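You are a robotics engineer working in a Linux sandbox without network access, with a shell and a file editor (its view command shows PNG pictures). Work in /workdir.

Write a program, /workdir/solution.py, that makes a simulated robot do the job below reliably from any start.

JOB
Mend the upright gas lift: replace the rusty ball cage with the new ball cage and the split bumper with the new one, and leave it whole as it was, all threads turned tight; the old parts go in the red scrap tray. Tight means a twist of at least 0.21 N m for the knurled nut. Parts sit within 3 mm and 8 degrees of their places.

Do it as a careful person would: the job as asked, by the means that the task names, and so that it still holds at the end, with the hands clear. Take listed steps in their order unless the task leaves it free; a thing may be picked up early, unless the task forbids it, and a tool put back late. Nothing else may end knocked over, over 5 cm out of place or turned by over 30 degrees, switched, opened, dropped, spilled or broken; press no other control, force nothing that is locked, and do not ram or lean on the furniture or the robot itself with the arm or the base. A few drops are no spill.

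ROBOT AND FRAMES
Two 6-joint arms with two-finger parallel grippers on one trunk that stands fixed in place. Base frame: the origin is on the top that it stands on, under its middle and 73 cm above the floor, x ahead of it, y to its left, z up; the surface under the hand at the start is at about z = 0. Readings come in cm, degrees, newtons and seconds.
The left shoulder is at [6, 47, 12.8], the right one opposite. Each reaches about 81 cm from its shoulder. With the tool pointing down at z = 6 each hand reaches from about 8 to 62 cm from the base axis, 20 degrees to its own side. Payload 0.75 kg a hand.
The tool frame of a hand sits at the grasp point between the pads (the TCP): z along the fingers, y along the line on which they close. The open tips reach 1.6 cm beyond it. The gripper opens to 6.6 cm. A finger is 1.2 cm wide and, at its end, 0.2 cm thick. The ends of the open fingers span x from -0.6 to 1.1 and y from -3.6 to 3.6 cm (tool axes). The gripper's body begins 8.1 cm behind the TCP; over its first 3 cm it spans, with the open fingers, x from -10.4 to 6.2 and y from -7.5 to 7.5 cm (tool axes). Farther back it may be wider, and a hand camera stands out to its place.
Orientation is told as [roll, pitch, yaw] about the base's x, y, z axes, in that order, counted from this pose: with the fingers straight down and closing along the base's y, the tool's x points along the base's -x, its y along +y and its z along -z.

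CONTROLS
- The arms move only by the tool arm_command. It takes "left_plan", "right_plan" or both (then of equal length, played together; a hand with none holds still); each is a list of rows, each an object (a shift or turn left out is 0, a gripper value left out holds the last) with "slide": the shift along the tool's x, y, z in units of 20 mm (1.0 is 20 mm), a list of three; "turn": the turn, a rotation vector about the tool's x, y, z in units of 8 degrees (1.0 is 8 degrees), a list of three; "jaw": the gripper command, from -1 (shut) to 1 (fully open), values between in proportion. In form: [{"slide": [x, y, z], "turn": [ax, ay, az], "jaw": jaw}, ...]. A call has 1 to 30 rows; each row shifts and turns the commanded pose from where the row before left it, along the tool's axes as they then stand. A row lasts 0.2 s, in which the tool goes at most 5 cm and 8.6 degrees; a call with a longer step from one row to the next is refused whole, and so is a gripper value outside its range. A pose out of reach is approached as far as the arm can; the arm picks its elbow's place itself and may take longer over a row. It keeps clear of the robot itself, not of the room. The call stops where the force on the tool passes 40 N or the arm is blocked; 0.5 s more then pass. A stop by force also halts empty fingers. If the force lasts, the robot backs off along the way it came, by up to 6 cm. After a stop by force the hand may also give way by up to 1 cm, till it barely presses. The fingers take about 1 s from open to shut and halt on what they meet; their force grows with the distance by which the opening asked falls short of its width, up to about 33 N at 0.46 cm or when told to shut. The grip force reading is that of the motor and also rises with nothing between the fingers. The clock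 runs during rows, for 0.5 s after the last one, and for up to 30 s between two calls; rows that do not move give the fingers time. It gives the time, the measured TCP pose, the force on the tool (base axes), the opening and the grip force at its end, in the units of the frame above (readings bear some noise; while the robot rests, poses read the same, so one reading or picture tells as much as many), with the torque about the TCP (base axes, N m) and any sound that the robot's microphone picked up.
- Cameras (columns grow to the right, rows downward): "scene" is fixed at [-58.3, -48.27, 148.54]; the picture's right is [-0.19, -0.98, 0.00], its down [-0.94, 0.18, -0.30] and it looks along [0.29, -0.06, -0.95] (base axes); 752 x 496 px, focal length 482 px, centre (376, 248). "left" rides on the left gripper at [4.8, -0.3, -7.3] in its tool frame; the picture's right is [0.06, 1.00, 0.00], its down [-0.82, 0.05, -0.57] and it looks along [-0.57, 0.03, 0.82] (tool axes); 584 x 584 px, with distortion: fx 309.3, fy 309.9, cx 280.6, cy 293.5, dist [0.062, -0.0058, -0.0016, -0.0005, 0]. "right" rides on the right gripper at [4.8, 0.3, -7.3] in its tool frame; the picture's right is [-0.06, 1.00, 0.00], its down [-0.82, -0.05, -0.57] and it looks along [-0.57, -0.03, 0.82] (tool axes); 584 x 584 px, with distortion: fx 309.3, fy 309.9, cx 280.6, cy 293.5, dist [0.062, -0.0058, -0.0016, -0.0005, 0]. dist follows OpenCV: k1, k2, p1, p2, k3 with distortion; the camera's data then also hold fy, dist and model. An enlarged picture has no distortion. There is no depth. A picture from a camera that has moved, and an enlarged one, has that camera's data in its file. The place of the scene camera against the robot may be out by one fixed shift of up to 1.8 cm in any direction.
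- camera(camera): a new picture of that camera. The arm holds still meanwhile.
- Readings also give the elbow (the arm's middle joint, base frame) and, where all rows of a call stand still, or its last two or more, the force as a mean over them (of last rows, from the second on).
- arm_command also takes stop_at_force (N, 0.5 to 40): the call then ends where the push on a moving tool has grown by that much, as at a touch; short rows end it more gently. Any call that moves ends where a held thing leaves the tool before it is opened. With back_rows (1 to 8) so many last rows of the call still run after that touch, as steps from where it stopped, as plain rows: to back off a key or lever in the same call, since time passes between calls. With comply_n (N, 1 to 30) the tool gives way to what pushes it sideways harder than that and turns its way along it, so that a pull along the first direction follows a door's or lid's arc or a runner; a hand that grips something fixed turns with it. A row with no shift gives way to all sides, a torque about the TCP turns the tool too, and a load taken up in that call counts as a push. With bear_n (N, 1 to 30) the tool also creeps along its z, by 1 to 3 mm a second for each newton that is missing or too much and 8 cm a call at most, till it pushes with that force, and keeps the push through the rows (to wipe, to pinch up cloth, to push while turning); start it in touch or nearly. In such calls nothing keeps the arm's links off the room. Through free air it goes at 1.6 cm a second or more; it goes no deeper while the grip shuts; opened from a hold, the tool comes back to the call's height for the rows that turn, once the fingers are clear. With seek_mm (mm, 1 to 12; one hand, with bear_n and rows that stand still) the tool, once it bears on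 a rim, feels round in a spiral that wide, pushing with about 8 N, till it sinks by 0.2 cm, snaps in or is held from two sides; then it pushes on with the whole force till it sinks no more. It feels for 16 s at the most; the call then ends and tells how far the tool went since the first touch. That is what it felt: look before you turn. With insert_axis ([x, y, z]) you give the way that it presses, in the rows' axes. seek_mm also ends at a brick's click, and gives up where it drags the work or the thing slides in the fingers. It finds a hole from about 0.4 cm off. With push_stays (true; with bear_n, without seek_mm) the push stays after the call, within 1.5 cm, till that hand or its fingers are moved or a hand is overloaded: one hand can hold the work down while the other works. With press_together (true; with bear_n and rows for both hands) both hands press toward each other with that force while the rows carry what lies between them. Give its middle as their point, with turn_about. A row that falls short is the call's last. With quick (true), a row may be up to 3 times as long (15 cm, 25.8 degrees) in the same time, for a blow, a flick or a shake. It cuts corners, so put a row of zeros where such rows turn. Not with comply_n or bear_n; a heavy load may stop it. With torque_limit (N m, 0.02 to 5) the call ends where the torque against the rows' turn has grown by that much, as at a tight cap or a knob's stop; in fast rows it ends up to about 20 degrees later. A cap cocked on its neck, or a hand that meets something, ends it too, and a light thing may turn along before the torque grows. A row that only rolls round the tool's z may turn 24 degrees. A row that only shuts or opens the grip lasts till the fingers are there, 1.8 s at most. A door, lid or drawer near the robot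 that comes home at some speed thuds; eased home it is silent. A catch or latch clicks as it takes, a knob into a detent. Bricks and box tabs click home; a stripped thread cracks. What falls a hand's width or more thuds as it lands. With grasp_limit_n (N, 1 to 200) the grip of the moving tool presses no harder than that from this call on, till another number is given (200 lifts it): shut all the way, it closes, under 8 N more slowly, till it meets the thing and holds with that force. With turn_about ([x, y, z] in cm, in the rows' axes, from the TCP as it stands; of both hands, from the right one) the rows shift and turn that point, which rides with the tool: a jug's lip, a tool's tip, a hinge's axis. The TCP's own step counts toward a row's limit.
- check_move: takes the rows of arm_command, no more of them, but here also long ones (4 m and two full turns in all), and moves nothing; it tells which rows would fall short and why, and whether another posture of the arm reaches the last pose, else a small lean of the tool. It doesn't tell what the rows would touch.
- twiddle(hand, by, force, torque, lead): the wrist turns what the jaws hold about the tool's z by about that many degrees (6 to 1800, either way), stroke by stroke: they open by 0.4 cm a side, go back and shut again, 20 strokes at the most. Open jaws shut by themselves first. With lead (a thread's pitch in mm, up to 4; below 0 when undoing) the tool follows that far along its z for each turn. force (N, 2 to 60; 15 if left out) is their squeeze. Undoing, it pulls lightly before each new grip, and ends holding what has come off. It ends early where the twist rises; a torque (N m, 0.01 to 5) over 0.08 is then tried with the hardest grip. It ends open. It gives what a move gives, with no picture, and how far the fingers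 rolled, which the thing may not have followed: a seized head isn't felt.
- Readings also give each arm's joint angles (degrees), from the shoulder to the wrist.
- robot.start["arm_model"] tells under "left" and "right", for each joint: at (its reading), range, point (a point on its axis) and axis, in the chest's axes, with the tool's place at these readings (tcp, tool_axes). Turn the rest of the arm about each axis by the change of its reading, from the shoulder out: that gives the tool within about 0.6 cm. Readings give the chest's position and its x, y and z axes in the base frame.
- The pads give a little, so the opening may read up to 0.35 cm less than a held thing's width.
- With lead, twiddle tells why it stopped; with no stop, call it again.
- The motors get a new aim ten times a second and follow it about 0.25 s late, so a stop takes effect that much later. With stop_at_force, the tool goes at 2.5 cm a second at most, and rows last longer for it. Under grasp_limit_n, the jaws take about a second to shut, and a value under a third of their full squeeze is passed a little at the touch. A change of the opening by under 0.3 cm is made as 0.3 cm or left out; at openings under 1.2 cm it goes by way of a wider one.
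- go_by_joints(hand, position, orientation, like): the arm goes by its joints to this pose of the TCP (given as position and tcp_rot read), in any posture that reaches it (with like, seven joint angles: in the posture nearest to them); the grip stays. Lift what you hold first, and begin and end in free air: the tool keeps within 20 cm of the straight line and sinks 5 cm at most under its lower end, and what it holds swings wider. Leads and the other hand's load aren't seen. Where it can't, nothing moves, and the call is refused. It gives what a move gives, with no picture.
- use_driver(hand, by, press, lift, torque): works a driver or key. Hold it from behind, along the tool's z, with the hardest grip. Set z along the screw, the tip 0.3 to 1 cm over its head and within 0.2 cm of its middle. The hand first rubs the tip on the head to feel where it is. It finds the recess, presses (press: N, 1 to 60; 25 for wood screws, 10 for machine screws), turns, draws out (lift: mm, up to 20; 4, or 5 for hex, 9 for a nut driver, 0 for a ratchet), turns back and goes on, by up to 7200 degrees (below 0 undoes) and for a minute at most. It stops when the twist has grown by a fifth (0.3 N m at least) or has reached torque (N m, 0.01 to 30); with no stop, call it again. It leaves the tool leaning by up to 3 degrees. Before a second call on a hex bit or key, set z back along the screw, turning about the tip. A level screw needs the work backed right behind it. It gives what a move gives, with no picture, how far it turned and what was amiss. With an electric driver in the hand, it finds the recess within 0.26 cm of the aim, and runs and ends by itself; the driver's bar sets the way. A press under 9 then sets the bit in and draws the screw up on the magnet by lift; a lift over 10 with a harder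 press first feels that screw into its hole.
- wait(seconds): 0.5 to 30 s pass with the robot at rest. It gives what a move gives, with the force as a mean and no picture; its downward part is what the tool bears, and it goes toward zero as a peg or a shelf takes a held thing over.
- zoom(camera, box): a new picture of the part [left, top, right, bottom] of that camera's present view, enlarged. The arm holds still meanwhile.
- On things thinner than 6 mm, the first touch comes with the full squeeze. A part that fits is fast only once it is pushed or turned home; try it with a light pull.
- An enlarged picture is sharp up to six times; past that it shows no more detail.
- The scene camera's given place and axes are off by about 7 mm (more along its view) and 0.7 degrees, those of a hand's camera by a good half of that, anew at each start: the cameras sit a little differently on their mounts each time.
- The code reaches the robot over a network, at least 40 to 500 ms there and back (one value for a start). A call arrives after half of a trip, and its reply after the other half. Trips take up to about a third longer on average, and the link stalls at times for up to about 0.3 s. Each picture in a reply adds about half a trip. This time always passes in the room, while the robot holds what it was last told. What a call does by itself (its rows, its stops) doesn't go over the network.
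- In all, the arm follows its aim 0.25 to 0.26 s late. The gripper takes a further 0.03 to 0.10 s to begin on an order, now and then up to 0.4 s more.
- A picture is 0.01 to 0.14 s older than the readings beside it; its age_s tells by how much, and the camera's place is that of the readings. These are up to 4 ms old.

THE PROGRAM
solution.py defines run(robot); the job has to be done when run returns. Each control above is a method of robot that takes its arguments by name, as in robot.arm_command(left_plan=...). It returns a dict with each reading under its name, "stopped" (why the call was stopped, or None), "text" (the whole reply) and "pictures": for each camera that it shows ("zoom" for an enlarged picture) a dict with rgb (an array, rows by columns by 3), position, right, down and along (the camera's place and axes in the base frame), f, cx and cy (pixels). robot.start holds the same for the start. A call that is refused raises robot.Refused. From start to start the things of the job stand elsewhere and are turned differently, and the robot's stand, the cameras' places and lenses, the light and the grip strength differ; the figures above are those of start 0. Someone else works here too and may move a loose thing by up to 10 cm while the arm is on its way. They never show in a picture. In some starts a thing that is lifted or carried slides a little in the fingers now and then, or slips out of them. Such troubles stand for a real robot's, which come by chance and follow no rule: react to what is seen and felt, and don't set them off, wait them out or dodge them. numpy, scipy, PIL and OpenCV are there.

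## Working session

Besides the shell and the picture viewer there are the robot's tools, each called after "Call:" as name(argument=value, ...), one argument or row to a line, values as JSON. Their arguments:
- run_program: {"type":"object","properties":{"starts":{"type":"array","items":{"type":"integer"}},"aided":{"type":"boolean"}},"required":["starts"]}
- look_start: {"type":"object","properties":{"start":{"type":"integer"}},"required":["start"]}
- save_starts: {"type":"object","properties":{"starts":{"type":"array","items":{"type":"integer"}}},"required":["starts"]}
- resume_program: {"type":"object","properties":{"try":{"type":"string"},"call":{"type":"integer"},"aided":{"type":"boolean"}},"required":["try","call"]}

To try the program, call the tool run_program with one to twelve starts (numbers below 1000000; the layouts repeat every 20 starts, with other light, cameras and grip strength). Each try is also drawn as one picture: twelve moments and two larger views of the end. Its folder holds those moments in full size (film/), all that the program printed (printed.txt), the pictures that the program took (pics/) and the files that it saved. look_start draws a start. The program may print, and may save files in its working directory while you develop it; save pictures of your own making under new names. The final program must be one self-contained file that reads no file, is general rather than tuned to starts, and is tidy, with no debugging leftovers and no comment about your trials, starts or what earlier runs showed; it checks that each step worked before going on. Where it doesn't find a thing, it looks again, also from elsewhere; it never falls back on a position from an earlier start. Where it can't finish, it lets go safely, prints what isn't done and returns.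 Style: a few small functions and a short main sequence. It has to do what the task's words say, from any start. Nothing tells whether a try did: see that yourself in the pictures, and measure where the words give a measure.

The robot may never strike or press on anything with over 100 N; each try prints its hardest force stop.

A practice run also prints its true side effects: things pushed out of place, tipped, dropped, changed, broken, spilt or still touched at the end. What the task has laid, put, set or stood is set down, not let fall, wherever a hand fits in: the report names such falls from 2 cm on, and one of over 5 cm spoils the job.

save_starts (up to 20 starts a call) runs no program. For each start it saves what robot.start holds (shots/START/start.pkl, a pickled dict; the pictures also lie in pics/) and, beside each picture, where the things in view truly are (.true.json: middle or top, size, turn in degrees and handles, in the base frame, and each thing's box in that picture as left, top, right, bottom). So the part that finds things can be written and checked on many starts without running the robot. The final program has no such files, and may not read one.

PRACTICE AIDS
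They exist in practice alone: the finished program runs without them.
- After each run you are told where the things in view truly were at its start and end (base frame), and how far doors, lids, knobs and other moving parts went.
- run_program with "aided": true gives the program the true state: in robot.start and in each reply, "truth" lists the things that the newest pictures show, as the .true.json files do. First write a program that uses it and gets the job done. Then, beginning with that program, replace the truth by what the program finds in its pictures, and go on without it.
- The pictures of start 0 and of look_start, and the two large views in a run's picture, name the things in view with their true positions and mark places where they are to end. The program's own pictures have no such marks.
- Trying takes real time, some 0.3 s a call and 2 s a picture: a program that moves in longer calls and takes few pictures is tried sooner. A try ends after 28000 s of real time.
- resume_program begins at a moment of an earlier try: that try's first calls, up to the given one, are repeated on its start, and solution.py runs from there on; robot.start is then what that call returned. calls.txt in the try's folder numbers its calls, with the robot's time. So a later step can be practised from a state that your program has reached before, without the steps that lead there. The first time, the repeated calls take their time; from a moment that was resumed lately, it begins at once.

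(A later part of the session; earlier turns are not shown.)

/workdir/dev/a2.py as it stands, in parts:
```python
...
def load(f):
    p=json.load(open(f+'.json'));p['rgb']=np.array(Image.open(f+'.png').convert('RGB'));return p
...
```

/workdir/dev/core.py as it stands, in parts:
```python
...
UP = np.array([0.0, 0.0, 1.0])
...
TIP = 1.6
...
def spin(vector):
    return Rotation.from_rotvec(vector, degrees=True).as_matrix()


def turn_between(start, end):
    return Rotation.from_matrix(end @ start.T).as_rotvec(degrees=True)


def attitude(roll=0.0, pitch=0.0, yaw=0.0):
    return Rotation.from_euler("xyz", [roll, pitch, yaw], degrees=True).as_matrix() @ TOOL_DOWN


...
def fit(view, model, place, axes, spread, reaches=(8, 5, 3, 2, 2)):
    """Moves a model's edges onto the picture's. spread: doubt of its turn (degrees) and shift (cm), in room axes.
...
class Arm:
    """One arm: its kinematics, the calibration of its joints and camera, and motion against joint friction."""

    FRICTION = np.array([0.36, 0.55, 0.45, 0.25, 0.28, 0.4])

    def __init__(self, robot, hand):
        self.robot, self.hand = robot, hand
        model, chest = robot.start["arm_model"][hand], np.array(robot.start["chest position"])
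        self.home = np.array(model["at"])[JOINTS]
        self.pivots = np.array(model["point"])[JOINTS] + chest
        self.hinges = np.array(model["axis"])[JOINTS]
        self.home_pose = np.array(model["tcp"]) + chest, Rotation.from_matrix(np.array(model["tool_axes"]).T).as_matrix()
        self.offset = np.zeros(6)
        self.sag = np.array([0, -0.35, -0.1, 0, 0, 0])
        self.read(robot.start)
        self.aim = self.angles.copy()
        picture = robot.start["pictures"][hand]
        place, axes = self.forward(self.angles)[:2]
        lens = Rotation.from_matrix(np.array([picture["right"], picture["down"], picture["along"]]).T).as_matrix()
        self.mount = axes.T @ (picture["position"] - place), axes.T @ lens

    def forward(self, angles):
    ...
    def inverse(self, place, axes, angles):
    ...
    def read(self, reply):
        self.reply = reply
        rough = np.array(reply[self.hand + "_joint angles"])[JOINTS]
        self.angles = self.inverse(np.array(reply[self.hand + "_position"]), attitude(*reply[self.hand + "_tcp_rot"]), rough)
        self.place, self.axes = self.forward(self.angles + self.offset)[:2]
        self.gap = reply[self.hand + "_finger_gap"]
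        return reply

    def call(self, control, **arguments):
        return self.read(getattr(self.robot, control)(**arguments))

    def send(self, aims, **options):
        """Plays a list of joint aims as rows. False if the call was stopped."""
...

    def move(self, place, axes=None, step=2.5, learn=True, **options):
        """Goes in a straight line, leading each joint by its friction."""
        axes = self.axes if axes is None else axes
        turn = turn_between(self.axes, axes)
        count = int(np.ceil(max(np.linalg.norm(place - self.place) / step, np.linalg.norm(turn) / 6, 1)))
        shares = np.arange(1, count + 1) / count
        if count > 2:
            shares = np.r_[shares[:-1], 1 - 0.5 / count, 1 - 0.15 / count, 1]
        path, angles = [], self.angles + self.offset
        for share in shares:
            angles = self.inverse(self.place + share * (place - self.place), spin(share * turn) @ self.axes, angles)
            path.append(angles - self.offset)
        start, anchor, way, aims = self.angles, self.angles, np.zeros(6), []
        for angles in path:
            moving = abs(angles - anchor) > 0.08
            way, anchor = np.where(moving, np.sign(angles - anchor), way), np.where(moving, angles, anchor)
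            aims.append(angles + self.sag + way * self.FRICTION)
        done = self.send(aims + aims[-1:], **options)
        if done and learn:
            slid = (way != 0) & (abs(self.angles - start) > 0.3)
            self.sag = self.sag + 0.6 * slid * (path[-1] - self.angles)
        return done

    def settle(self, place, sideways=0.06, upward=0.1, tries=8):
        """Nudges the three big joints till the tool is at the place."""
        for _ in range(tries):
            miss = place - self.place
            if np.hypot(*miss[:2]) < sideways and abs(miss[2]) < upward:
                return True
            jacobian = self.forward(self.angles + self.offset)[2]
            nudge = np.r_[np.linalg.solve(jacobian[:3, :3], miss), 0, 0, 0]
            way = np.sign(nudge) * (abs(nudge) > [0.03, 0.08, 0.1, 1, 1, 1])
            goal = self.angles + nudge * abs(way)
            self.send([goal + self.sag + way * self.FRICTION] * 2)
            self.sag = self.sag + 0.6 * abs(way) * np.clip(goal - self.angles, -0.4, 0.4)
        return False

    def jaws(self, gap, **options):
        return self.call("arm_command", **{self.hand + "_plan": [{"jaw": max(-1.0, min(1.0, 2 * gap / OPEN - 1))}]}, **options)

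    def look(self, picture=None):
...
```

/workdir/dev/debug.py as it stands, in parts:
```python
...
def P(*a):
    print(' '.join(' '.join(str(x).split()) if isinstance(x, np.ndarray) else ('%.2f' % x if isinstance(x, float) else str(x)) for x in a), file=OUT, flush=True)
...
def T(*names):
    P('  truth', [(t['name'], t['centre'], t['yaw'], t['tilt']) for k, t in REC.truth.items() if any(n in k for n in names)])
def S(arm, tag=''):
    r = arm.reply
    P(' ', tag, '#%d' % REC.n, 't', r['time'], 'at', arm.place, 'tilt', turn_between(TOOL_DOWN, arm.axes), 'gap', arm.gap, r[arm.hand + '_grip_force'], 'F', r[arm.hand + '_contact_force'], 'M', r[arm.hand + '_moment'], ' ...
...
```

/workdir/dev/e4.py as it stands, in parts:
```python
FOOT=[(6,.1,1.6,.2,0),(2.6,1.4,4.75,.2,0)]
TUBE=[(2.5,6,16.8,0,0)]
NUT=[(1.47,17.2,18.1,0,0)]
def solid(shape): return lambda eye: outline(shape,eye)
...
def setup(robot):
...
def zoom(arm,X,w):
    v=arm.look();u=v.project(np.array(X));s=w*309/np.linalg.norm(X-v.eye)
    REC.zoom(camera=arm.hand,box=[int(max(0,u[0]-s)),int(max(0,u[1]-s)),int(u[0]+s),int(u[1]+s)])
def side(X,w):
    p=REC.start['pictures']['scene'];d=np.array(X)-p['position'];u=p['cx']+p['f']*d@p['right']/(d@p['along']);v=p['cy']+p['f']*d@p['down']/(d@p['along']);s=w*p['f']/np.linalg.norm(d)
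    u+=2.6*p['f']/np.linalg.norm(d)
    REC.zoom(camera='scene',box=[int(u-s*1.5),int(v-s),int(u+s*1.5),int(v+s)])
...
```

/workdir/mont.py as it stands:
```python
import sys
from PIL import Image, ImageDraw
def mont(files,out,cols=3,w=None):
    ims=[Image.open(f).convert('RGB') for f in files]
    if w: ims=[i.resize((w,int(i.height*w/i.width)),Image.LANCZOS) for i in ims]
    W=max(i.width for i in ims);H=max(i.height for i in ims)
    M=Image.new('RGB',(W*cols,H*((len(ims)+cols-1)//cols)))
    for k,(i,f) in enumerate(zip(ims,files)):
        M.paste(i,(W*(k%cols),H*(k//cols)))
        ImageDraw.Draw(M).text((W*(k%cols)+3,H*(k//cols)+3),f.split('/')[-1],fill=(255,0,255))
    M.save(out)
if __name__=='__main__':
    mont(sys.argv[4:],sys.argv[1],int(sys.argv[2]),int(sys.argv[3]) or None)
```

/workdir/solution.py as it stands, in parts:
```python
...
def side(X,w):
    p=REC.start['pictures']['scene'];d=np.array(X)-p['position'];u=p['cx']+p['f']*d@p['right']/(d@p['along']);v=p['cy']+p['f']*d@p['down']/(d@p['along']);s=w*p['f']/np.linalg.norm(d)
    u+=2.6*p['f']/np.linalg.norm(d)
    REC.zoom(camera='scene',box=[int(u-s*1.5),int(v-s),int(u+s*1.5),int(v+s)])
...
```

```bash
cd /workdir && python3 - <<'E'
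import pickle,numpy as np
s=pickle.load(open('shots/8/start.pkl','rb'))
m=s['arm_model']['left']
for k,v in m.items(): print(k,np.round(v,3).tolist())
l=pickle.load(open('runs/008_start8/log.pkl','rb'))
for i in (24,26,29): print(l[i][0],l[i][2]['text'])
E
sed -n '1,/^def run/p' dev/e4.py | head -n -1 > dev/x0.py
cat > dev/e5.py <<'E'
def roll(arm,to,**k):
    by=to-arm.aim[5];n=int(np.ceil(abs(by)/23.9))
    arm.aim=arm.aim.copy();arm.aim[5]=to
    o=arm.call('arm_command',**{arm.hand+'_plan':[{'turn':[0,0,SG*by/n/8]}]*n},**k)
    if o['stopped']: arm.aim[5]=arm.angles[5]
    return o
def TZ(n): return REC.truth[n]['foot_top_z']
def run(robot):
    global SG
    stand=setup(robot)
    SG=np.sign(L.hinges[5]@L.home_pose[1][:,2]);P('SG',SG)
    L.move(stand+[0,0,22.5],attitude());S(L)
    p,a,m=fit(L.look(),solid(FOOT+TUBE+NUT),stand,np.eye(3),[1,1,.01,1,1,1]);P('stand',p,turn_between(np.eye(3),a),m)
    top=p+a[:,2]*17.0
    L.jaws(4.2)
    roll(L,165*SG);S(L);P(L.angles)
    ax=L.axes.copy()
    L.move(top+(TIP+.5)*UP,step=1);S(L);P(L.settle(top+(TIP+.1)*UP));S(L)
    for i in range(14):
        L.jaws(0);S(L,'shut')
        roll(L,-165*SG);S(L,'rolled');P(L.angles);T('nut')
        side(top,3);T('nut','stand','tube');P(i,TZ('knurled nut'))
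        if TZ('knurled nut')[0]>18.35:
            z=L.place.copy()
            L.jaws(0,grasp_limit_n=4)
            L.move(z+.6*UP,learn=False);S(L,'pull');side(top,3);T('nut','stand','tube')
            if REC.truth['knurled nut']['centre'][2]-REC.truth['piston stand']['centre'][2]-8.3>.125*(i+1)+.15: break
            L.move(z,learn=False);S(L,'back')
        L.jaws(4.2,grasp_limit_n=200)
        roll(L,165*SG)
        if i%2: P(L.settle(top+(TIP+.1+.115*(i+1))*UP,.12,.1));S(L)
    L.jaws(0,grasp_limit_n=15)
    L.move(L.place+3*UP);S(L);side(top,4);T('nut','stand','tube')
    roll(L,50*SG)
    L.move(stand+[0,0,24],attitude());L.look();zoom(L,L.place-1.2*UP,3)
E
cat dev/core.py dev/x0.py dev/e5.py dev/debug.py > solution.py
```

```text
at [38.69, 0.36, 0.01, 81.76, -0.03, 99.1, 38.43]
range [[-175.0, 175.0], [-104.0, 70.0], [0.0, 0.0], [2.0, 178.0], [-175.0, 175.0], [-105.0, 126.0], [-175.0, 175.0]]
point [[6.0, 47.0, -4.8], [6.0, 47.0, 0.0], [6.0, 47.0, 0.0], [10.8, 43.16, 29.97], [26.26, 30.77, 32.71], [33.99, 24.58, 34.08], [33.82, 24.73, 23.61]]
axis [[0.0, 0.0, -1.0], [0.625, 0.78, 0.0], [0.0, 0.0, 0.0], [0.625, 0.78, 0.0], [-0.773, 0.619, -0.137], [0.625, 0.781, 0.0], [0.016, -0.014, 1.0]]Traceback (most recent call last):
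  File "<stdin>", line 4, in <module>
    return _wrapfunc(a, 'round', decimals=decimals, out=out)
    return _wrapit(obj, method, *args, **kwds)
    result = getattr(arr, method)(*args, **kwds)
numpy._core._exceptions._UFuncOutputCastingError: Cannot cast ufunc 'multiply' output from dtype('float64') to dtype('bool') with casting rule 'same_kind'
```

Call:
run_program(
  starts=[8],
  aided=true,
)

```text
start 8: the program ran to its end; ended at 154 s after 88 calls; force stops 0; side effects: gl nut is still touched; picture: runs/009_start8/film.png
truly, at the start (base frame, cm): new bumper middle [26.5, -6.0, 2.9], turned -90.0 degrees; new ball cage middle [26.5, 1.0, 2.4], turned -90.0 degrees; outer tube middle [30.5, 14.0, 12.6], turned -90.0 degrees; knurled nut middle [30.5, 14.0, 18.6], turned -90.0 degrees; red scrap tray top [38.5, -5.0, 1.6], turned -90.0 degrees; piston stand middle [30.5, 14.0, 10.3], turned -90.0 degrees; red scrap tray middle [38.5, -5.0, 2.7], turned -90.0 degrees; repair kit board middle [33.5, 14.0, 1.4], turned -90.0 degrees; gas lift leaflet middle [60.4, 13.0, 13.3], turned -88.0 degrees
truly, at the end (base frame, cm): new bumper middle [26.5, -6.0, 2.9], turned -90.0 degrees; new ball cage middle [26.5, 1.0, 2.4], turned -90.0 degrees; bearing washer middle [30.5, 14.0, 17.2], turned -90.0 degrees; outer tube middle [30.5, 14.0, 12.6], turned -90.0 degrees; knurled nut middle [30.6, 13.9, 24.1], turned -111.0 degrees; rusty ball cage middle [30.5, 14.0, 16.5], turned -90.0 degrees; red scrap tray top [38.5, -5.0, 1.6], turned -90.0 degrees; piston stand middle [30.5, 14.0, 10.3], turned -90.0 degrees; repair kit board middle [33.5, 14.0, 1.4], turned -90.0 degrees; red scrap tray middle [38.5, -5.0, 2.7], turned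 -90.0 degrees; gas lift leaflet middle [60.4, 13.0, 13.3], turned -88.0 degrees
```

```bash
cd /workdir && cat runs/009_start8/out.txt | tail -n +10 | cut -c1-260; ls runs/009_start8/pics/*.png
```

```text
SG -1.00
   #12 t 19.60 at [30.67 13.45 23.49] tilt [-0.19 -0.13 0.07] gap 6.60 0.10 F [-7.3, 8.5, -4.9] M [-0.08, -0.08, 0.1] sag [-0.03 -0.29 0.05 0.12 0.12 0.01]
stand [30.41 13.43 0.9 ] [ 0.03 -0.13 0. ] 0.90
   #15 t 24.80 at [30.8 13.38 23.46] tilt [ -0.66 0.36 143.18] gap 4.20 0.00 F [-1.5, 2.6, -1.2] M [0.03, -0.04, 0.11] sag [-0.03 -0.29 0.05 0.12 0.12 0.01]
[ 53.62 10.9 74.53 -2.1 94.21 -163.97]
   #16 t 27.10 at [30.37 13.41 20.08] tilt [ -0.88 0.43 143.52] gap 4.20 0.10 F [6.1, -7.5, 3.3] M [0.03, 0.11, -0.07] sag [-0.05 -0.23 0.07 0.12 0.15 -0.22]
True
   #20 t 32.40 at [30.37 13.4 19.58] tilt [ -0.39 -0.99 143.22] gap 4.20 0.10 F [2.3, -1.7, 1.2] M [-0.01, 0.07, -0.01] sag [-0.18 -0.32 0.09 0.12 0.15 -0.22]
  shut #21 t 33.80 at [30.38 13.44 19.58] tilt [ -0.27 -1.03 143.21] gap 2.85 32.40 F [-0.5, 0.7, -0.2] M [-0.09, -0.07, 0.13] sag [-0.18 -0.32 0.09 0.12 0.15 -0.22]
  rolled #22 t 37.50 at [30.37 13.36 19.63] tilt [ -0.34 -0.95 110.48] gap 2.67 33.10 F [2.3, -1.0, -0.8] M [0.03, 0.3, -0.11] sag [-0.18 -0.32 0.09 0.12 0.15 -0.22]
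[ 54.47 10.7 82.13 -2.86 87.37 164.23]
  truth [('knurled nut', [30.5, 14.0, 18.7], -135.0, 0)]
  #23 zoom {'12.72 times; it has an f, cx and cy of its own': ''}
  truth [('outer tube', [30.5, 14.0, 12.6], -90.0, 0), ('knurled nut', [30.5, 14.0, 18.7], -135.0, 0), ('piston stand', [30.5, 14.0, 10.3], -90.0, 0)]
0 [18.1, 19.4]
  shut #26 t 44.60 at [30.32 13.45 19.6 ] tilt [ -0.31 -1.28 141.71] gap 2.85 32.90 F [0.7, -0.2, 0.8] M [-0.06, 0.04, 0.14] sag [-0.18 -0.32 0.09 0.12 0.15 -0.22]
  rolled #27 t 48.50 at [30.4 13.32 19.64] tilt [ -0.5 -0.98 110.69] gap 2.70 33.20 F [-0.1, 2.4, 1.0] M [-0.17, 0.05, -0.16] sag [-0.18 -0.32 0.09 0.12 0.15 -0.22]
[ 54.51 10.72 82.08 -2.93 87.28 164.47]
  truth [('knurled nut', [30.5, 14.0, 18.8], -177.0, 0)]
  #28 zoom {'12.72 times; it has an f, cx and cy of its own': ''}
  truth [('outer tube', [30.5, 14.0, 12.6], -90.0, 0), ('knurled nut', [30.5, 14.0, 18.8], -176.0, 0), ('piston stand', [30.5, 14.0, 10.3], -90.0, 0)]
1 [18.2, 19.5]
True
   #32 t 56.90 at [30.32 13.5 19.84] tilt [ -0.54 -1.62 141.99] gap 4.20 0.00 F [-1.2, 3.5, -4.1] M [-0.12, 0.0, -0.06] sag [-0.17 -0.44 0.06 0.12 0.15 -0.22]
  shut #33 t 58.70 at [30.34 13.42 19.85] tilt [ -0.79 -1.53 142. ] gap 2.90 32.50 F [-2.4, 4.8, -0.8] M [-0.22, 0.01, -0.16] sag [-0.17 -0.44 0.06 0.12 0.15 -0.22]
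  rolled #34 t 62.40 at [30.33 13.41 19.88] tilt [ -0.19 -1.34 110.45] gap 2.88 33.10 F [3.6, -2.7, 1.6] M [0.0, 0.34, -0.1] sag [-0.17 -0.44 0.06 0.12 0.15 -0.22]
[ 54.61 10.71 81.64 -3.14 88.08 164.34]
  truth [('knurled nut', [30.5, 14.0, 19.0], 150.0, 0)]
  #35 zoom {'12.72 times; it has an f, cx and cy of its own': ''}
  truth [('outer tube', [30.5, 14.0, 12.6], -90.0, 0), ('knurled nut', [30.5, 14.0, 19.0], 150.0, 0), ('piston stand', [30.5, 14.0, 10.3], -90.0, 0)]
2 [18.3, 19.6]
  shut #38 t 69.60 at [30.33 13.44 19.96] tilt [ -0.72 -1.69 141.68] gap 2.88 32.60 F [-1.5, 3.3, 0.3] M [0.05, 0.06, 0.07] sag [-0.17 -0.44 0.06 0.12 0.15 -0.22]
  rolled #39 t 73.40 at [30.33 13.33 20.04] tilt [ -0.63 -1.17 110.56] gap 2.75 32.70 F [1.3, 1.0, 0.7] M [-0.06, 0.36, -0.13] sag [-0.17 -0.44 0.06 0.12 0.15 -0.22]
[ 54.67 10.55 81.56 -3.12 87.92 164.51]
  truth [('knurled nut', [30.5, 14.0, 19.1], 127.0, 0)]
  #40 zoom {'12.72 times; it has an f, cx and cy of its own': ''}
  truth [('outer tube', [30.5, 14.0, 12.6], -90.0, 0), ('knurled nut', [30.5, 14.0, 19.1], 127.0, 0), ('piston stand', [30.5, 14.0, 10.3], -90.0, 0)]
3 [18.4, 19.7]
  pull #42 t 77.00 at [30.32 13.49 20.44] tilt [ -0.12 -1.52 111.21] gap 2.80 2.20 F [-1.3, 2.3, -6.4] M [-0.06, -0.04, -0.05] sag [-0.17 -0.44 0.06 0.12 0.15 -0.22]
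  #43 zoom {'12.72 times; it has an f, cx and cy of its own': ''}
  truth [('outer tube', [30.5, 14.0, 12.6], -90.0, 0), ('knurled nut', [30.5, 14.0, 19.1], 132.0, 0), ('piston stand', [30.5, 14.0, 10.3], -90.0, 0)]
  back #44 t 79.00 at [30.32 13.4 20.32] tilt [ -0.44 -1.58 111.22] gap 2.80 2.10 F [0.3, 0.8, 4.7] M [0.05, 0.16, -0.15] sag [-0.17 -0.44 0.06 0.12 0.15 -0.22]
True
   #53 t 93.60 at [30.3 13.35 20.12] tilt [ -1.69 -2.86 141.37] gap 4.20 0.10 F [-2.6, 4.5, -4.2] M [-0.04, 0.08, -0.1] sag [-0.2 -0.2 -0.29 0.12 0.15 -0.22]
  shut #54 t 95.10 at [30.43 13.34 20.11] tilt [ -1.94 -2.78 141.48] gap 2.77 32.90 F [1.3, -1.5, 0.7] M [0.05, 0.15, -0.04] sag [-0.2 -0.2 -0.29 0.12 0.15 -0.22]
  rolled #55 t 99.00 at [30.38 13.27 20.21] tilt [ -1.06 -2.58 110.2 ] gap 2.70 33.40 F [-1.0, 3.7, 1.1] M [0.02, 0.46, -0.12] sag [-0.2 -0.2 -0.29 0.12 0.15 -0.22]
[ 55.28 10.74 80.99 -4.39 88.39 164.8 ]
  truth [('knurled nut', [30.5, 14.0, 19.2], 90.0, 0)]
  #56 zoom {'12.72 times; it has an f, cx and cy of its own': ''}
  truth [('outer tube', [30.5, 14.0, 12.6], -90.0, 0), ('knurled nut', [30.5, 14.0, 19.2], 90.0, 0), ('piston stand', [30.5, 14.0, 10.3], -90.0, 0)]
4 [18.5, 19.8]
  pull #58 t 103.30 at [30.3 13.37 20.7 ] tilt [ -0.65 -2.87 110.54] gap 2.77 2.10 F [-4.1, 5.7, -7.0] M [-0.07, 0.0, 0.05] sag [-0.2 -0.2 -0.29 0.12 0.15 -0.22]
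  #59 zoom {'12.72 times; it has an f, cx and cy of its own': ''}
  truth [('outer tube', [30.5, 14.0, 12.6], -90.0, 0), ('knurled nut', [30.5, 14.0, 19.2], 89.0, 0), ('piston stand', [30.5, 14.0, 10.3], -90.0, 0)]
  back #60 t 105.20 at [30.39 13.21 20.34] tilt [ -1.11 -2.69 110.49] gap 2.80 3.50 F [1.2, -2.2, 6.2] M [0.04, 0.14, -0.01] sag [-0.2 -0.2 -0.29 0.12 0.15 -0.22]
  shut #63 t 111.60 at [30.44 13.34 19.92] tilt [ -1.49 -3.34 140.86] gap 2.85 32.50 F [-3.4, 5.3, 0.3] M [-0.01, -0.03, -0.04] sag [-0.2 -0.2 -0.29 0.12 0.15 -0.22]
  rolled #64 t 115.30 at [30.4 13.19 19.93] tilt [ -0.64 -2.75 109.59] gap 2.67 33.30 F [-0.8, 2.8, -0.1] M [-0.04, 0.39, -0.16] sag [-0.2 -0.2 -0.29 0.12 0.15 -0.22]
[ 55.32 11.17 80.93 -4.4 88.39 164.25]
  truth [('knurled nut', [30.5, 14.0, 19.3], 44.0, 0)]
  #65 zoom {'12.72 times; it has an f, cx and cy of its own': ''}
  truth [('outer tube', [30.5, 14.0, 12.6], -90.0, 0), ('knurled nut', [30.5, 14.0, 19.3], 45.0, 0), ('piston stand', [30.5, 14.0, 10.3], -90.0, 0)]
5 [18.6, 20.0]
  pull #67 t 119.50 at [30.35 13.26 20.51] tilt [ -0.04 -3.01 110.42] gap 2.77 3.50 F [-5.6, 5.7, -7.6] M [-0.09, -0.08, 0.11] sag [-0.2 -0.2 -0.29 0.12 0.15 -0.22]
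  #68 zoom {'12.72 times; it has an f, cx and cy of its own': ''}
  truth [('outer tube', [30.5, 14.0, 12.6], -90.0, 0), ('knurled nut', [30.5, 14.0, 19.3], 44.0, 0), ('piston stand', [30.5, 14.0, 10.3], -90.0, 0)]
  back #69 t 121.40 at [30.41 13.15 20.33] tilt [ -0.4 -2.9 110.35] gap 2.80 3.80 F [-0.1, -0.6, 6.1] M [0.11, 0.09, 0.02] sag [-0.2 -0.2 -0.29 0.12 0.15 -0.22]
True
   #74 t 130.60 at [30.32 13.47 20.35] tilt [ -1.12 -3.9 140.99] gap 4.17 0.10 F [0.9, -0.6, 2.5] M [0.0, -0.03, 0.02] sag [-0.1 -0.29 -0.03 0.12 0.15 -0.22]
  shut #75 t 132.00 at [30.22 13.49 20.24] tilt [ -0.68 -4.2 140.87] gap 2.88 33.10 F [1.2, -1.0, 4.6] M [-0.06, 0.13, -0.12] sag [-0.1 -0.29 -0.03 0.12 0.15 -0.22]
  rolled #76 t 135.70 at [30.26 13.48 20.28] tilt [ 0.15 -4.04 109.38] gap 2.67 32.90 F [2.6, -3.3, 8.4] M [0.11, 0.13, -0.12] sag [-0.1 -0.29 -0.03 0.12 0.15 -0.22]
[ 55.63 11.22 80.23 -5.2 90.07 164.32]
  truth [('knurled nut', [30.5, 14.0, 19.5], -2.0, 4)]
  #77 zoom {'12.72 times; it has an f, cx and cy of its own': ''}
  truth [('outer tube', [30.5, 14.0, 12.6], -90.0, 0), ('knurled nut', [30.5, 14.0, 19.5], -1.0, 4), ('piston stand', [30.5, 14.0, 10.3], -90.0, 0)]
6 [18.7, 20.2]
  pull #79 t 139.30 at [30.25 13.58 20.99] tilt [ 0.44 -4.52 109.89] gap 2.75 6.00 F [-3.6, 5.9, -6.2] M [-0.16, 0.0, 0.1] sag [-0.1 -0.29 -0.03 0.12 0.15 -0.22]
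  #80 zoom {'12.72 times; it has an f, cx and cy of its own': ''}
  truth [('outer tube', [30.5, 14.0, 12.6], -90.0, 0), ('knurled nut', [30.5, 14.1, 20.2], -1.0, 4), ('piston stand', [30.5, 14.0, 10.3], -90.0, 0)]
   #82 t 143.20 at [30.21 13.76 23.89] tilt [ 0.7 -4.73 109.57] gap 2.73 15.30 F [-6.1, 8.6, -5.1] M [-0.04, -0.12, 0.14] sag [-0.1 -0.29 -0.27 0.12 0.08 -0.01]
  #83 zoom {'9.54 times; it has an f, cx and cy of its own': ''}
  truth [('outer tube', [30.5, 14.0, 12.6], -90.0, 0), ('knurled nut', [30.4, 14.3, 23.1], -1.0, 4), ('piston stand', [30.5, 14.0, 10.3], -90.0, 0)]
  #88 zoom {'3.02 times; it has an f, cx and cy of its own': ''}
runs/009_start8/pics/000_left.png
runs/009_start8/pics/000_right.png
runs/009_start8/pics/000_scene.png
runs/009_start8/pics/005_left.png
runs/009_start8/pics/006_left.png
runs/009_start8/pics/008_left.png
runs/009_start8/pics/011_left.png
runs/009_start8/pics/013_left.png
runs/009_start8/pics/016_left.png
runs/009_start8/pics/029_zoom.png
runs/009_start8/pics/036_zoom.png
runs/009_start8/pics/045_zoom.png
runs/009_start8/pics/052_zoom.png
runs/009_start8/pics/055_zoom.png
runs/009_start8/pics/072_zoom.png
runs/009_start8/pics/076_zoom.png
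runs/009_start8/pics/083_zoom.png
runs/009_start8/pics/087_zoom.png
runs/009_start8/pics/098_zoom.png
runs/009_start8/pics/101_zoom.png
runs/009_start8/pics/105_zoom.png
runs/009_start8/pics/109_left.png
runs/009_start8/pics/110_left.png
runs/009_start8/pics/111_zoom.png
```

```bash
cd /workdir && R=runs/009_start8/pics && python3 mont.py m.png 3 520 $R/029_zoom.png $R/083_zoom.png $R/098_zoom.png $R/105_zoom.png $R/109_left.png $R/111_zoom.png
```

```text
(no output)
```

View /workdir/m.png

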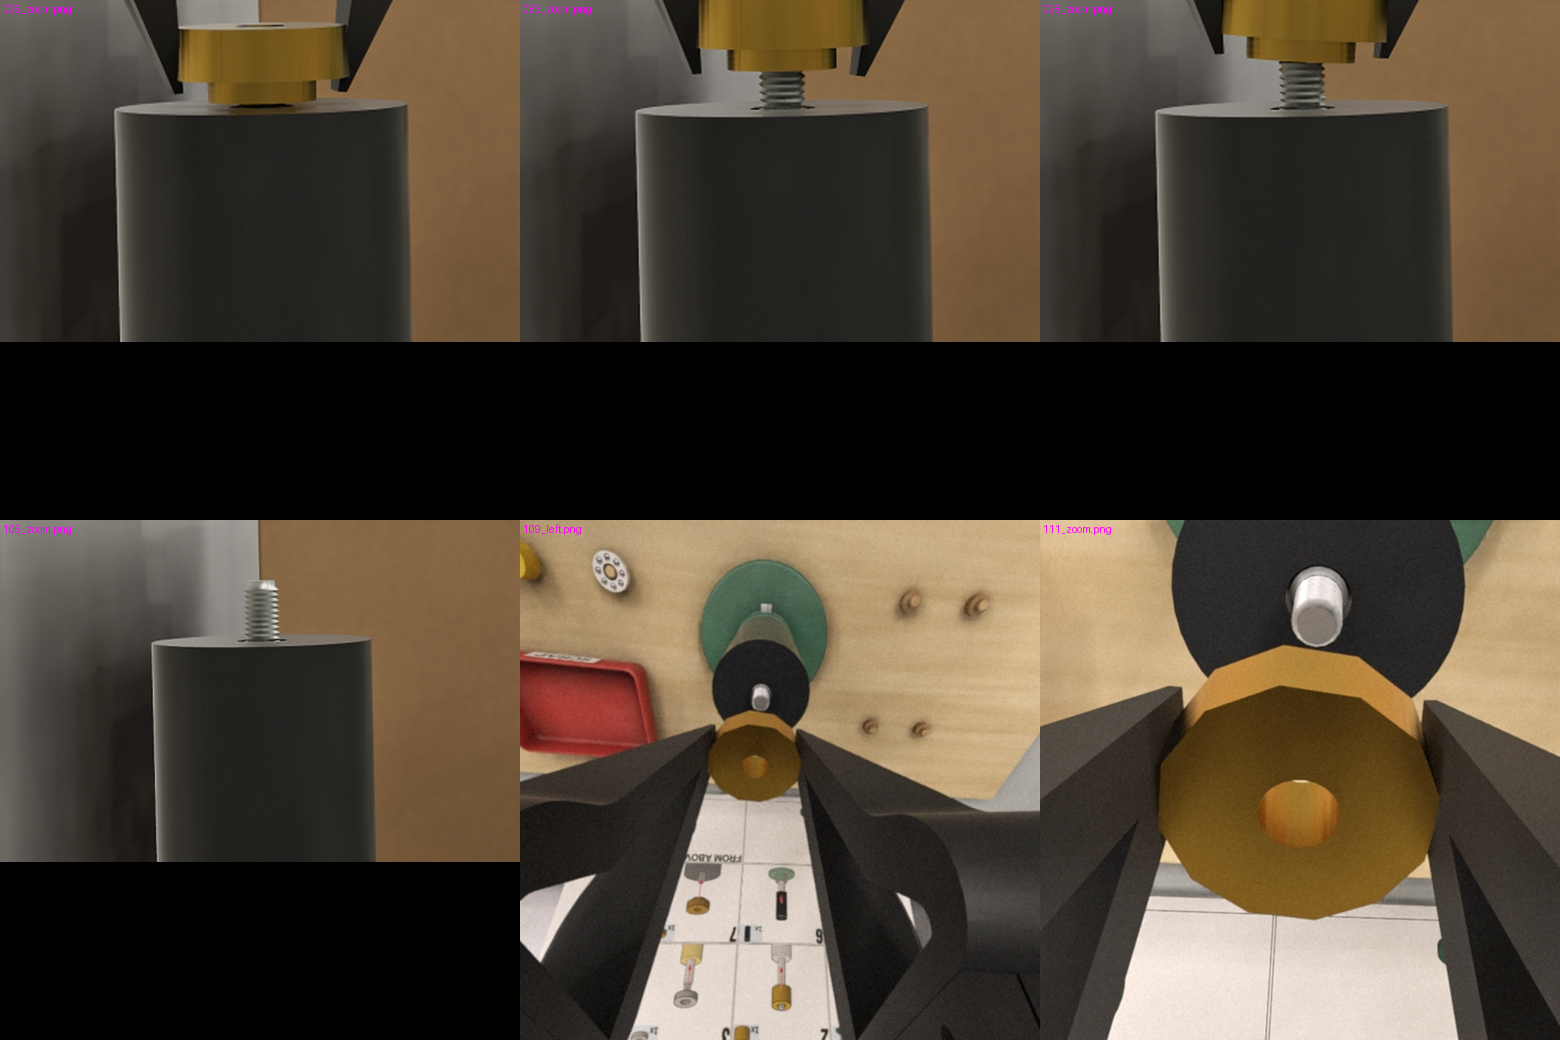

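```bash
cd /workdir && cat > dev/jl.py <<'E'
import sys,pickle,numpy as np
exec(open('dev/core.py').read())
np.set_printoptions(precision=2,suppress=True,linewidth=220,floatmode='fixed',sign=' ')
log=pickle.load(open(sys.argv[1]+'/log.pkl','rb'))
class Rb: start=log[0][2]
A=Arm(Rb,'left');aim=A.angles.copy();p,R,_=A.forward(aim);last=A.angles.copy();la=aim.copy()
for i,(n,k,o) in enumerate(log[1:],1):
    if n!='arm_command' or 'left_plan' not in k: continue
    for r in k['left_plan']:
        p=p+R@np.array(r.get('slide',[0,0,0]))*2;R=R@spin(np.array(r.get('turn',[0,0,0]))*8.);aim=A.inverse(p,R,aim)
    A.read(o)
    if int(sys.argv[2])<=i<=int(sys.argv[3]): print('%3d'%i,'%2d'%len(k['left_plan']),'J' if 'jaw' in k['left_plan'][0] else ' ','daim',(aim-la)[:5],'dq',(A.angles-last)[:5],'aim-q',(aim-A.angles)[:5])
    last=A.angles.copy();la=aim.copy()
E
python3 dev/jl.py runs/009_start8 5 88
```

```text
  6  6   daim [ -2.99 -13.86  24.79  -2.54 -11.46] dq [ -2.59 -12.68  23.90  -2.39 -11.37] aim-q [-0.27 -0.76  0.40 -0.05 -0.15]
  8  8   daim [  9.43  20.24 -25.96   0.64   6.77] dq [  9.25  19.21 -25.08  -0.08   6.51] aim-q [-0.08  0.27 -0.48  0.67  0.11]
 10  6   daim [-8.03 -7.37 11.67  0.04 -5.20] dq [-7.55 -6.33 10.97  0.10 -5.09] aim-q [-0.56 -0.77  0.22  0.62  0.01]
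 12  2   daim [-1.07  2.21 -1.58 -0.03 -0.31] dq [-1.38  1.21 -1.10  0.22 -0.13] aim-q [-0.25  0.23 -0.26  0.36 -0.18]
 14  1 J daim [ 0.00  0.00  0.00  0.00  0.00] dq [ 0.01  0.02 -0.04  0.00  0.03] aim-q [-0.26  0.21 -0.21  0.36 -0.20]
 15 10   daim [ 0.04 -0.02  0.02 -0.05 -0.07] dq [-0.02 -0.00  0.09 -0.13 -0.48] aim-q [-0.20  0.19 -0.28  0.44  0.21]
 16  7   daim [ 1.02 -1.75  8.40 -0.38 -7.33] dq [ 0.48 -0.81  7.58 -0.06 -6.94] aim-q [ 0.33 -0.74  0.54  0.12 -0.19]
 17  2   daim [-0.35  1.58  0.19 -0.05  0.27] dq [ 0.01  0.67  0.21 -0.22  0.13] aim-q [-0.03  0.17  0.52  0.29 -0.05]
 18  2   daim [ 0.46 -0.49 -1.00 -0.22  0.12] dq [ 0.20 -0.03 -0.15  0.04 -0.04] aim-q [ 0.22 -0.29 -0.33  0.03  0.12]
 19  2   daim [-0.81 -0.03  0.43  0.04 -0.04] dq [-0.16  0.05 -0.04 -0.29  0.08] aim-q [-0.43 -0.37  0.14  0.36  0.00]
 20  2   daim [ 0.87  0.05 -0.04 -0.29  0.08] dq [ 0.26  0.00 -0.02 -0.19  0.07] aim-q [ 0.17 -0.32  0.11  0.26  0.00]
 21  1 J daim [ 0.00  0.00  0.00  0.00  0.00] dq [-0.06  0.01 -0.02  0.03  0.10] aim-q [ 0.23 -0.34  0.13  0.23 -0.09]
 22 14   daim [-0.01 -0.01  0.01  0.02 -0.01] dq [ 0.11 -0.09  0.04 -0.08 -0.24] aim-q [ 0.12 -0.25  0.11  0.34  0.14]
 24  1 J daim [ 0.00  0.00  0.00  0.00  0.00] dq [ 0.02  0.02 -0.03 -0.05  0.24] aim-q [ 0.10 -0.27  0.14  0.38 -0.11]
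 25 14   daim [ 0.01  0.01 -0.01 -0.02  0.00] dq [ 0.02  0.03  0.01 -0.00 -0.08] aim-q [ 0.08 -0.30  0.11  0.36 -0.02]
 26  1 J daim [ 0.00  0.00  0.00  0.00  0.00] dq [-0.01  0.01 -0.02 -0.05  0.18] aim-q [ 0.10 -0.31  0.13  0.41 -0.20]
 27 14   daim [-0.01 -0.01  0.01  0.02 -0.00] dq [ 0.00 -0.05 -0.01  0.03 -0.43] aim-q [ 0.09 -0.27  0.15  0.40  0.23]
 29  1 J daim [ 0.00  0.00  0.00  0.00  0.00] dq [ 0.00 -0.04  0.04  0.02  0.35] aim-q [ 0.08 -0.23  0.12  0.38 -0.13]
 30 14   daim [ 0.01  0.01 -0.01 -0.02  0.00] dq [-0.02  0.05 -0.07  0.09 -0.05] aim-q [ 0.11 -0.27  0.18  0.27 -0.07]
 31  2   daim [-0.69 -0.80 -0.08 -0.20  0.15] dq [-0.24 -0.00  0.01 -0.11  0.32] aim-q [-0.34 -1.07  0.09  0.18 -0.25]
 32  2   daim [ 0.87  0.63 -0.75 -0.11  0.33] dq [ 0.36 -0.06 -0.27 -0.34  0.22] aim-q [ 0.17 -0.38 -0.39  0.41 -0.14]
 33  1 J daim [ 0.00  0.00  0.00  0.00  0.00] dq [ 0.07  0.02 -0.04 -0.05 -0.16] aim-q [ 0.10 -0.40 -0.34  0.47  0.02]
 34 14   daim [-0.01 -0.01  0.01  0.02 -0.00] dq [-0.07  0.02 -0.10  0.19  0.12] aim-q [ 0.16 -0.44 -0.23  0.30 -0.10]
 36  1 J daim [ 0.00  0.00  0.00  0.00  0.00] dq [ 0.04 -0.02  0.03 -0.07 -0.10] aim-q [ 0.12 -0.42 -0.26  0.36 -0.01]
 37 14   daim [ 0.01  0.01 -0.01 -0.02  0.00] dq [ 0.11  0.03 -0.21 -0.10  0.32] aim-q [ 0.02 -0.44 -0.06  0.44 -0.33]
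 38  1 J daim [ 0.00  0.00  0.00  0.00  0.00] dq [-0.05 -0.02  0.03 -0.10 -0.00] aim-q [ 0.07 -0.42 -0.09  0.54 -0.32]
 39 14   daim [-0.01 -0.01  0.01  0.02 -0.00] dq [-0.04 -0.16  0.07  0.27 -0.38] aim-q [ 0.10 -0.27 -0.15  0.29  0.06]
 41  1 J daim [ 0.00  0.00  0.00  0.00  0.00] dq [-0.01  0.03 -0.05  0.00  0.04] aim-q [ 0.11 -0.31 -0.10  0.29  0.01]
 42  2   daim [-0.24 -0.19 -1.34 -0.19  1.47] dq [-0.04  0.03 -0.80 -0.13  1.25] aim-q [-0.09 -0.53 -0.64  0.22  0.23]
 44  2   daim [ 0.42  0.93  1.53 -0.13 -1.08] dq [ 0.14 -0.02  0.26 -0.14 -0.48] aim-q [ 0.19  0.41  0.63  0.24 -0.37]
 45  1 J daim [ 0.00  0.00  0.00  0.00  0.00] dq [ 0.04  0.06  0.07 -0.07 -0.25] aim-q [ 0.15  0.35  0.57  0.31 -0.12]
 46 14   daim [ 0.01  0.01 -0.01 -0.02  0.00] dq [ 0.07  0.22  0.25  0.00 -0.02] aim-q [ 0.09  0.14  0.30  0.28 -0.10]
 47  2   daim [-0.73 -1.25 -0.22 -0.21  0.18] dq [-0.53 -0.25 -0.04 -0.13  0.21] aim-q [-0.10 -0.85  0.13  0.20 -0.13]
 48  2   daim [ 1.02  1.30 -0.67 -0.13  0.21] dq [ 0.80  0.20  0.02 -0.26 -0.03] aim-q [ 0.11  0.25 -0.56  0.33  0.11]
 49  2   daim [-0.81 -0.57 -0.09 -0.26 -0.03] dq [-0.43  0.01 -0.40  0.07  0.27] aim-q [-0.26 -0.34 -0.25  0.00 -0.19]
 50  2   daim [ 0.81  0.74  0.35  0.07  0.27] dq [ 0.21 -0.02  0.09 -0.15 -0.24] aim-q [ 0.34  0.42  0.01  0.22  0.32]
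 51  2   daim [ 0.05 -0.63  0.66 -0.15 -0.24] dq [ 0.09 -0.01  0.65 -0.03 -0.01] aim-q [ 0.30 -0.20  0.02  0.10  0.09]
 52  2   daim [-0.74 -0.01 -1.13 -0.03 -0.01] dq [-0.14 -0.03 -0.16 -0.23 -0.26] aim-q [-0.30 -0.18 -0.95  0.30  0.33]
 53  2   daim [ 0.89 -0.03 -0.02 -0.23 -0.26] dq [ 0.53 -0.02 -0.30 -0.37  0.12] aim-q [ 0.06 -0.19 -0.67  0.44 -0.04]
 54  1 J daim [ 0.00  0.00  0.00  0.00  0.00] dq [-0.11  0.04 -0.03 -0.06 -0.20] aim-q [ 0.18 -0.22 -0.64  0.50  0.16]
 55 14   daim [-0.01 -0.01  0.01  0.02 -0.00] dq [ 0.00 -0.05 -0.13  0.23  0.05] aim-q [ 0.17 -0.19 -0.49  0.29  0.10]
 57  1 J daim [ 0.00  0.00  0.00  0.00  0.00] dq [-0.00  0.02 -0.02  0.00  0.03] aim-q [ 0.17 -0.20 -0.47  0.29  0.08]
 58  2   daim [-0.34 -0.05 -1.35 -0.19  1.41] dq [ 0.06 -0.00 -0.93 -0.10  1.32] aim-q [-0.24 -0.24 -0.89  0.20  0.16]
 60  2   daim [ 0.05  0.85  1.63 -0.10 -1.19] dq [ 0.02  0.09  0.56  0.00 -1.07] aim-q [-0.21  0.52  0.17  0.09  0.04]
 61  1 J daim [ 0.00  0.00  0.00  0.00  0.00] dq [ 0.01  0.32  0.05 -0.30 -0.04] aim-q [-0.23  0.20  0.12  0.39  0.08]
 62 14   daim [ 0.01  0.01 -0.01 -0.02  0.00] dq [ 0.00 -0.03  0.37 -0.11 -0.02] aim-q [-0.22  0.24 -0.26  0.47  0.11]
 63  1 J daim [ 0.00  0.00  0.00  0.00  0.00] dq [-0.04  0.03 -0.05  0.11  0.02] aim-q [-0.18  0.20 -0.21  0.36  0.09]
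 64 14   daim [-0.01 -0.01  0.01  0.02 -0.00] dq [-0.01 -0.00 -0.04  0.38 -0.24] aim-q [-0.18  0.20 -0.16  0.01  0.33]
 66  1 J daim [ 0.00  0.00  0.00  0.00  0.00] dq [-0.02  0.03 -0.05  0.01  0.06] aim-q [-0.16  0.16 -0.11  0.00  0.26]
 67  2   daim [-0.00 -0.41 -1.70  0.09  1.23] dq [ 0.04  0.17 -1.33 -0.03  1.69] aim-q [-0.19 -0.42 -0.48  0.12 -0.20]
 69  2   daim [ 0.01  0.95  1.49 -0.03 -1.03] dq [ 0.03  0.03  0.30 -0.02 -0.65] aim-q [-0.21  0.50  0.71  0.12 -0.58]
 70  1 J daim [ 0.00  0.00  0.00  0.00  0.00] dq [-0.03  0.09  0.39  0.02 -0.58] aim-q [-0.18  0.42  0.32  0.09 -0.00]
 71 14   daim [ 0.01  0.01 -0.01 -0.02  0.00] dq [-0.03  0.32  0.01 -0.19  0.41] aim-q [-0.14  0.11  0.30  0.25 -0.40]
 72  2   daim [-0.42 -1.69  0.16 -0.18  0.48] dq [-0.26 -0.44  0.10 -0.08  0.44] aim-q [-0.30 -1.15  0.35  0.15 -0.36]
 73  2   daim [ 0.89  0.01 -1.13 -0.08  0.44] dq [ 0.20 -0.20 -0.56 -0.06  0.17] aim-q [ 0.39 -0.94 -0.22  0.13 -0.09]
 74  2   daim [ 0.07  1.23  1.00 -0.06  0.17] dq [ 0.22 -0.03  0.41 -0.21 -0.00] aim-q [ 0.25  0.33  0.38  0.28  0.08]
 75  1 J daim [ 0.00  0.00  0.00  0.00  0.00] dq [ 0.08  0.15  0.01  0.01  0.25] aim-q [ 0.16  0.18  0.37  0.27 -0.17]
 76 14   daim [-0.01 -0.01  0.01  0.02 -0.00] dq [ 0.09 -0.06  0.02 -0.26 -0.11] aim-q [ 0.06  0.23  0.37  0.55 -0.07]
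 78  1 J daim [ 0.00  0.00  0.00  0.00  0.00] dq [ 0.01  0.06 -0.08  0.02  0.09] aim-q [ 0.06  0.17  0.44  0.53 -0.17]
 79  2   daim [-0.15 -0.50 -2.00 -0.44  1.65] dq [ 0.06  0.02 -1.36 -0.30  1.65] aim-q [-0.15 -0.35 -0.20  0.40 -0.17]
 81  1 J daim [ 0.00  0.00  0.00  0.00  0.00] dq [-0.02 -0.04  0.05  0.03 -0.11] aim-q [-0.14 -0.31 -0.25  0.37 -0.06]
 82  3   daim [ 0.06  0.84 -6.34 -0.30  6.25] dq [-0.02  0.15 -5.76 -0.16  5.95] aim-q [-0.06  0.39 -0.84  0.22  0.24]
 84  9   daim [-0.01  0.06 -0.08 -0.04  0.10] dq [-0.02  0.29 -0.57 -0.13  0.34] aim-q [-0.04  0.16 -0.36  0.31 -0.00]
 85 21   daim [-2.07 -1.54 -0.53  3.75 -0.54] dq [-1.85 -0.37 -1.32  3.86 -0.29] aim-q [-0.26 -1.01  0.43  0.20 -0.25]
```

```bash
cd /workdir && python3 - <<'E'
s=open('dev/core.py').read()
a=s.index('    def move(self');b=s.index('    def jaws(self')
s=s[:a]+'''    def move(self, place, axes=None, step=2.5, learn=True, **options):
        """Goes in a straight line, leading each joint by its friction."""
        self.wanted = self.wanted if axes is None else axes
        turn = turn_between(self.axes, self.wanted)
        count = int(np.ceil(max(np.linalg.norm(place - self.place) / step, np.linalg.norm(turn) / 6, 1)))
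        shares = np.arange(1, count + 1) / count
        if count > 2:
            shares = np.r_[shares[:-1], 1 - 0.5 / count, 1 - 0.15 / count, 1]
        path, angles = [], self.angles + self.offset
        for share in shares:
            angles = self.inverse(self.place + share * (place - self.place), spin(share * turn) @ self.axes, angles)
            path.append(angles - self.offset)
        start, anchor, way, aims = self.angles, self.angles, np.zeros(6), []
        for angles in path:
            moving = abs(angles - anchor) > 0.08
            way, anchor = np.where(moving, np.sign(angles - anchor), way), np.where(moving, angles, anchor)
            aims.append(angles + self.sag + way * self.FRICTION)
        done = self.send(aims + aims[-1:], **options)
        if done and learn:
            self.sag = self.sag + 0.4 * ((way != 0) & (abs(self.angles - start) > 0.3)) * (path[-1] - self.angles)
        return done

    def settle(self, place, sideways=0.06, upward=0.1, tries=10):
        """Nudges the three big joints till the tool is at the place."""
        for _ in range(tries):
            miss = place - self.place
            if np.hypot(*miss[:2]) < sideways and abs(miss[2]) < upward:
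                return True
            jacobian = self.forward(self.angles + self.offset)[2]
            nudge = np.r_[np.linalg.solve(jacobian[:3, :3], miss), 0, 0, 0]
            way = np.sign(nudge) * (abs(nudge) > [0.04, 0.08, 0.1, 1, 1, 1])
            goal = self.angles + nudge * abs(way)
            self.send([np.r_[(goal + self.sag + way * self.FRICTION)[:3], self.aim[3:]]] * 2)
            self.sag = self.sag + 0.4 * abs(way) * np.clip(goal - self.angles, -0.4, 0.4)
        return False

    def roll(self, angle, step=23.9, **options):
        """Turns the last joint alone to this angle. False if the call was stopped."""
        by = angle - self.aim[5]
        count = int(np.ceil(abs(by) / step)) or 1
        stopped = self.call("arm_command", **{self.hand + "_plan": [{"turn": [0, 0, -by / count / 8]}] * count}, **options)["stopped"]
        self.wanted = self.wanted @ spin(-UP * ((self.angles[5] if stopped else angle) - self.aim[5]))
        self.aim = self.angles.copy() if stopped else np.r_[self.aim[:5], angle]
        return not stopped

'''+s[b:]
s=s.replace("        self.aim = self.angles.copy()\n        picture","        self.aim, self.wanted = self.angles.copy(), self.axes\n        picture")
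s=s.replace("FRICTION = np.array([0.36, 0.55, 0.45, 0.25, 0.28, 0.4])","FRICTION = np.array([0.28, 0.58, 0.45, 0.15, 0.15, 0.4])").replace("[0, -0.35, -0.1, 0, 0, 0]","[0, -0.35, -0.05, 0.25, 0, 0]")
open('dev/core.py','w').write(s)
E
cat > dev/e6.py <<'E'
def TZ(n): return REC.truth[n]['foot_top_z']
def tip(at,x=.3): return at+TIP*UP+[x,0,0]
def carry(to,high):
    L.move(np.r_[L.place[:2],high],step=1.5);L.move(np.r_[to[:2],high]);L.move(to+2*UP);L.move(to+.5*UP,step=.6);L.settle(to,.15,.1)
def run(robot):
    stand=setup(robot)
    L.move(stand+[0,0,22.5],attitude());S(L)
    p,a,m=fit(L.look(),solid(FOOT+TUBE+NUT),stand,np.eye(3),[1,1,.01,1,1,1]);P('stand',p,turn_between(np.eye(3),a),m)
    stand=p;top=p+a[:,2]*17.0;dz=p[2]-1.2
    L.jaws(4.2)
    L.roll(-165)
    L.move(top+(TIP+.5)*UP,step=1);S(L);P(L.settle(top+(TIP+.1)*UP));S(L)
    for i in range(7):
        L.jaws(0);L.roll(165);S(L,'rolled');T('nut')
        if i==6: break
        L.jaws(4.2);L.roll(-165)
        if i%2: P(L.settle(top+(TIP+.1+.115*(i+1))*UP,.12,.1));S(L)
    L.move(L.place+3*UP);S(L);T('nut');L.roll(50);L.move(L.place,attitude())
    carry(stand+[2,15,.55+TIP],24);S(L,'park');T('nut');L.jaws(4.4);L.move(L.place+6*UP);L.look();T('nut')
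    # tube
    L.move(np.r_[L.place[:2],24]);L.jaws(6.6);L.move(np.r_[stand[:2]+[.3,0],24]);v=L.look();zoom(L,top+UP,3)
    L.move(tip(top-3.2*UP),step=1);L.settle(tip(top-3.2*UP),.1,.2);L.jaws(0);S(L,'tube');L.look();T('tube','stand')
    for h in (3,6,9,13):
        L.move(tip(top+(h-3.2)*UP),step=.7);S(L,'lift');side(top+(h-9)*UP,5);T('tube','stand','washer','cage','bumper')
    L.look();L.move(L.place+[0,5,0]);L.look()
    carry(tip(stand+[2,27,7.8+.1]),L.place[2]);S(L,'park');L.look();T('tube');L.jaws(6.6);L.move(L.place+8*UP);L.look();T('tube')
    L.move(np.r_[L.place[:2],24]);L.move(np.r_[stand[:2]+[.3,0],23]);L.look();zoom(L,top-2*UP,3.5);side(top-2*UP,3.5);side(top-8*UP,10)
    P(list(REC.truth.values()))
    L.jaws(4.2)
    for name,z,to in (('w1',17.0,[-8,15,.1]),('cage',16.25,[-8,-9,.15]),('w2',15.6,[12,15,.1]),('bumper',14.3,[11,-9,.6])):
        at=tip(np.r_[top[:2],z+dz])
        L.move(at+3*UP);L.look();zoom(L,at-TIP*UP,3)
        L.move(at+.5*UP,step=.7);P(L.settle(at));side(top-2*UP,3);L.jaws(0);S(L,name);L.look()
        L.move(np.r_[at[:2],22.5],step=.5);S(L,'up');L.look();zoom(L,L.place-TIP*UP,3);T('stand','washer','cage','bumper')
        L.move(L.place+2*UP)
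        to=tip(stand+to)
        if to[1]<stand[1]: to[1]-=3
        carry(to,24);S(L,'park');L.jaws(4.2);L.move(L.place+5*UP);L.look();T('stand','washer','cage','bumper')
        L.move(np.r_[L.place[:2],24]);L.move(np.r_[stand[:2]+[.3,0],24])
    L.look();zoom(L,top-2*UP,3.5);side(top-2*UP,3.5)
    for d in ([-4,-13,8],[-4,-19.5,5]):
        L.move(np.r_[L.place[:2],max(L.place[2],12)]);L.move(np.r_[stand[:2]+[-4,-13],L.place[2]]);L.move(stand+d);L.look();zoom(L,stand+[d[0],d[1],1.5],3)
E
sed -i 's/u+=2.6\*p/u+=2.3*p/' dev/x0.py
cat dev/core.py dev/x0.py dev/e6.py dev/debug.py > solution.py
```

```text
(no output)
```

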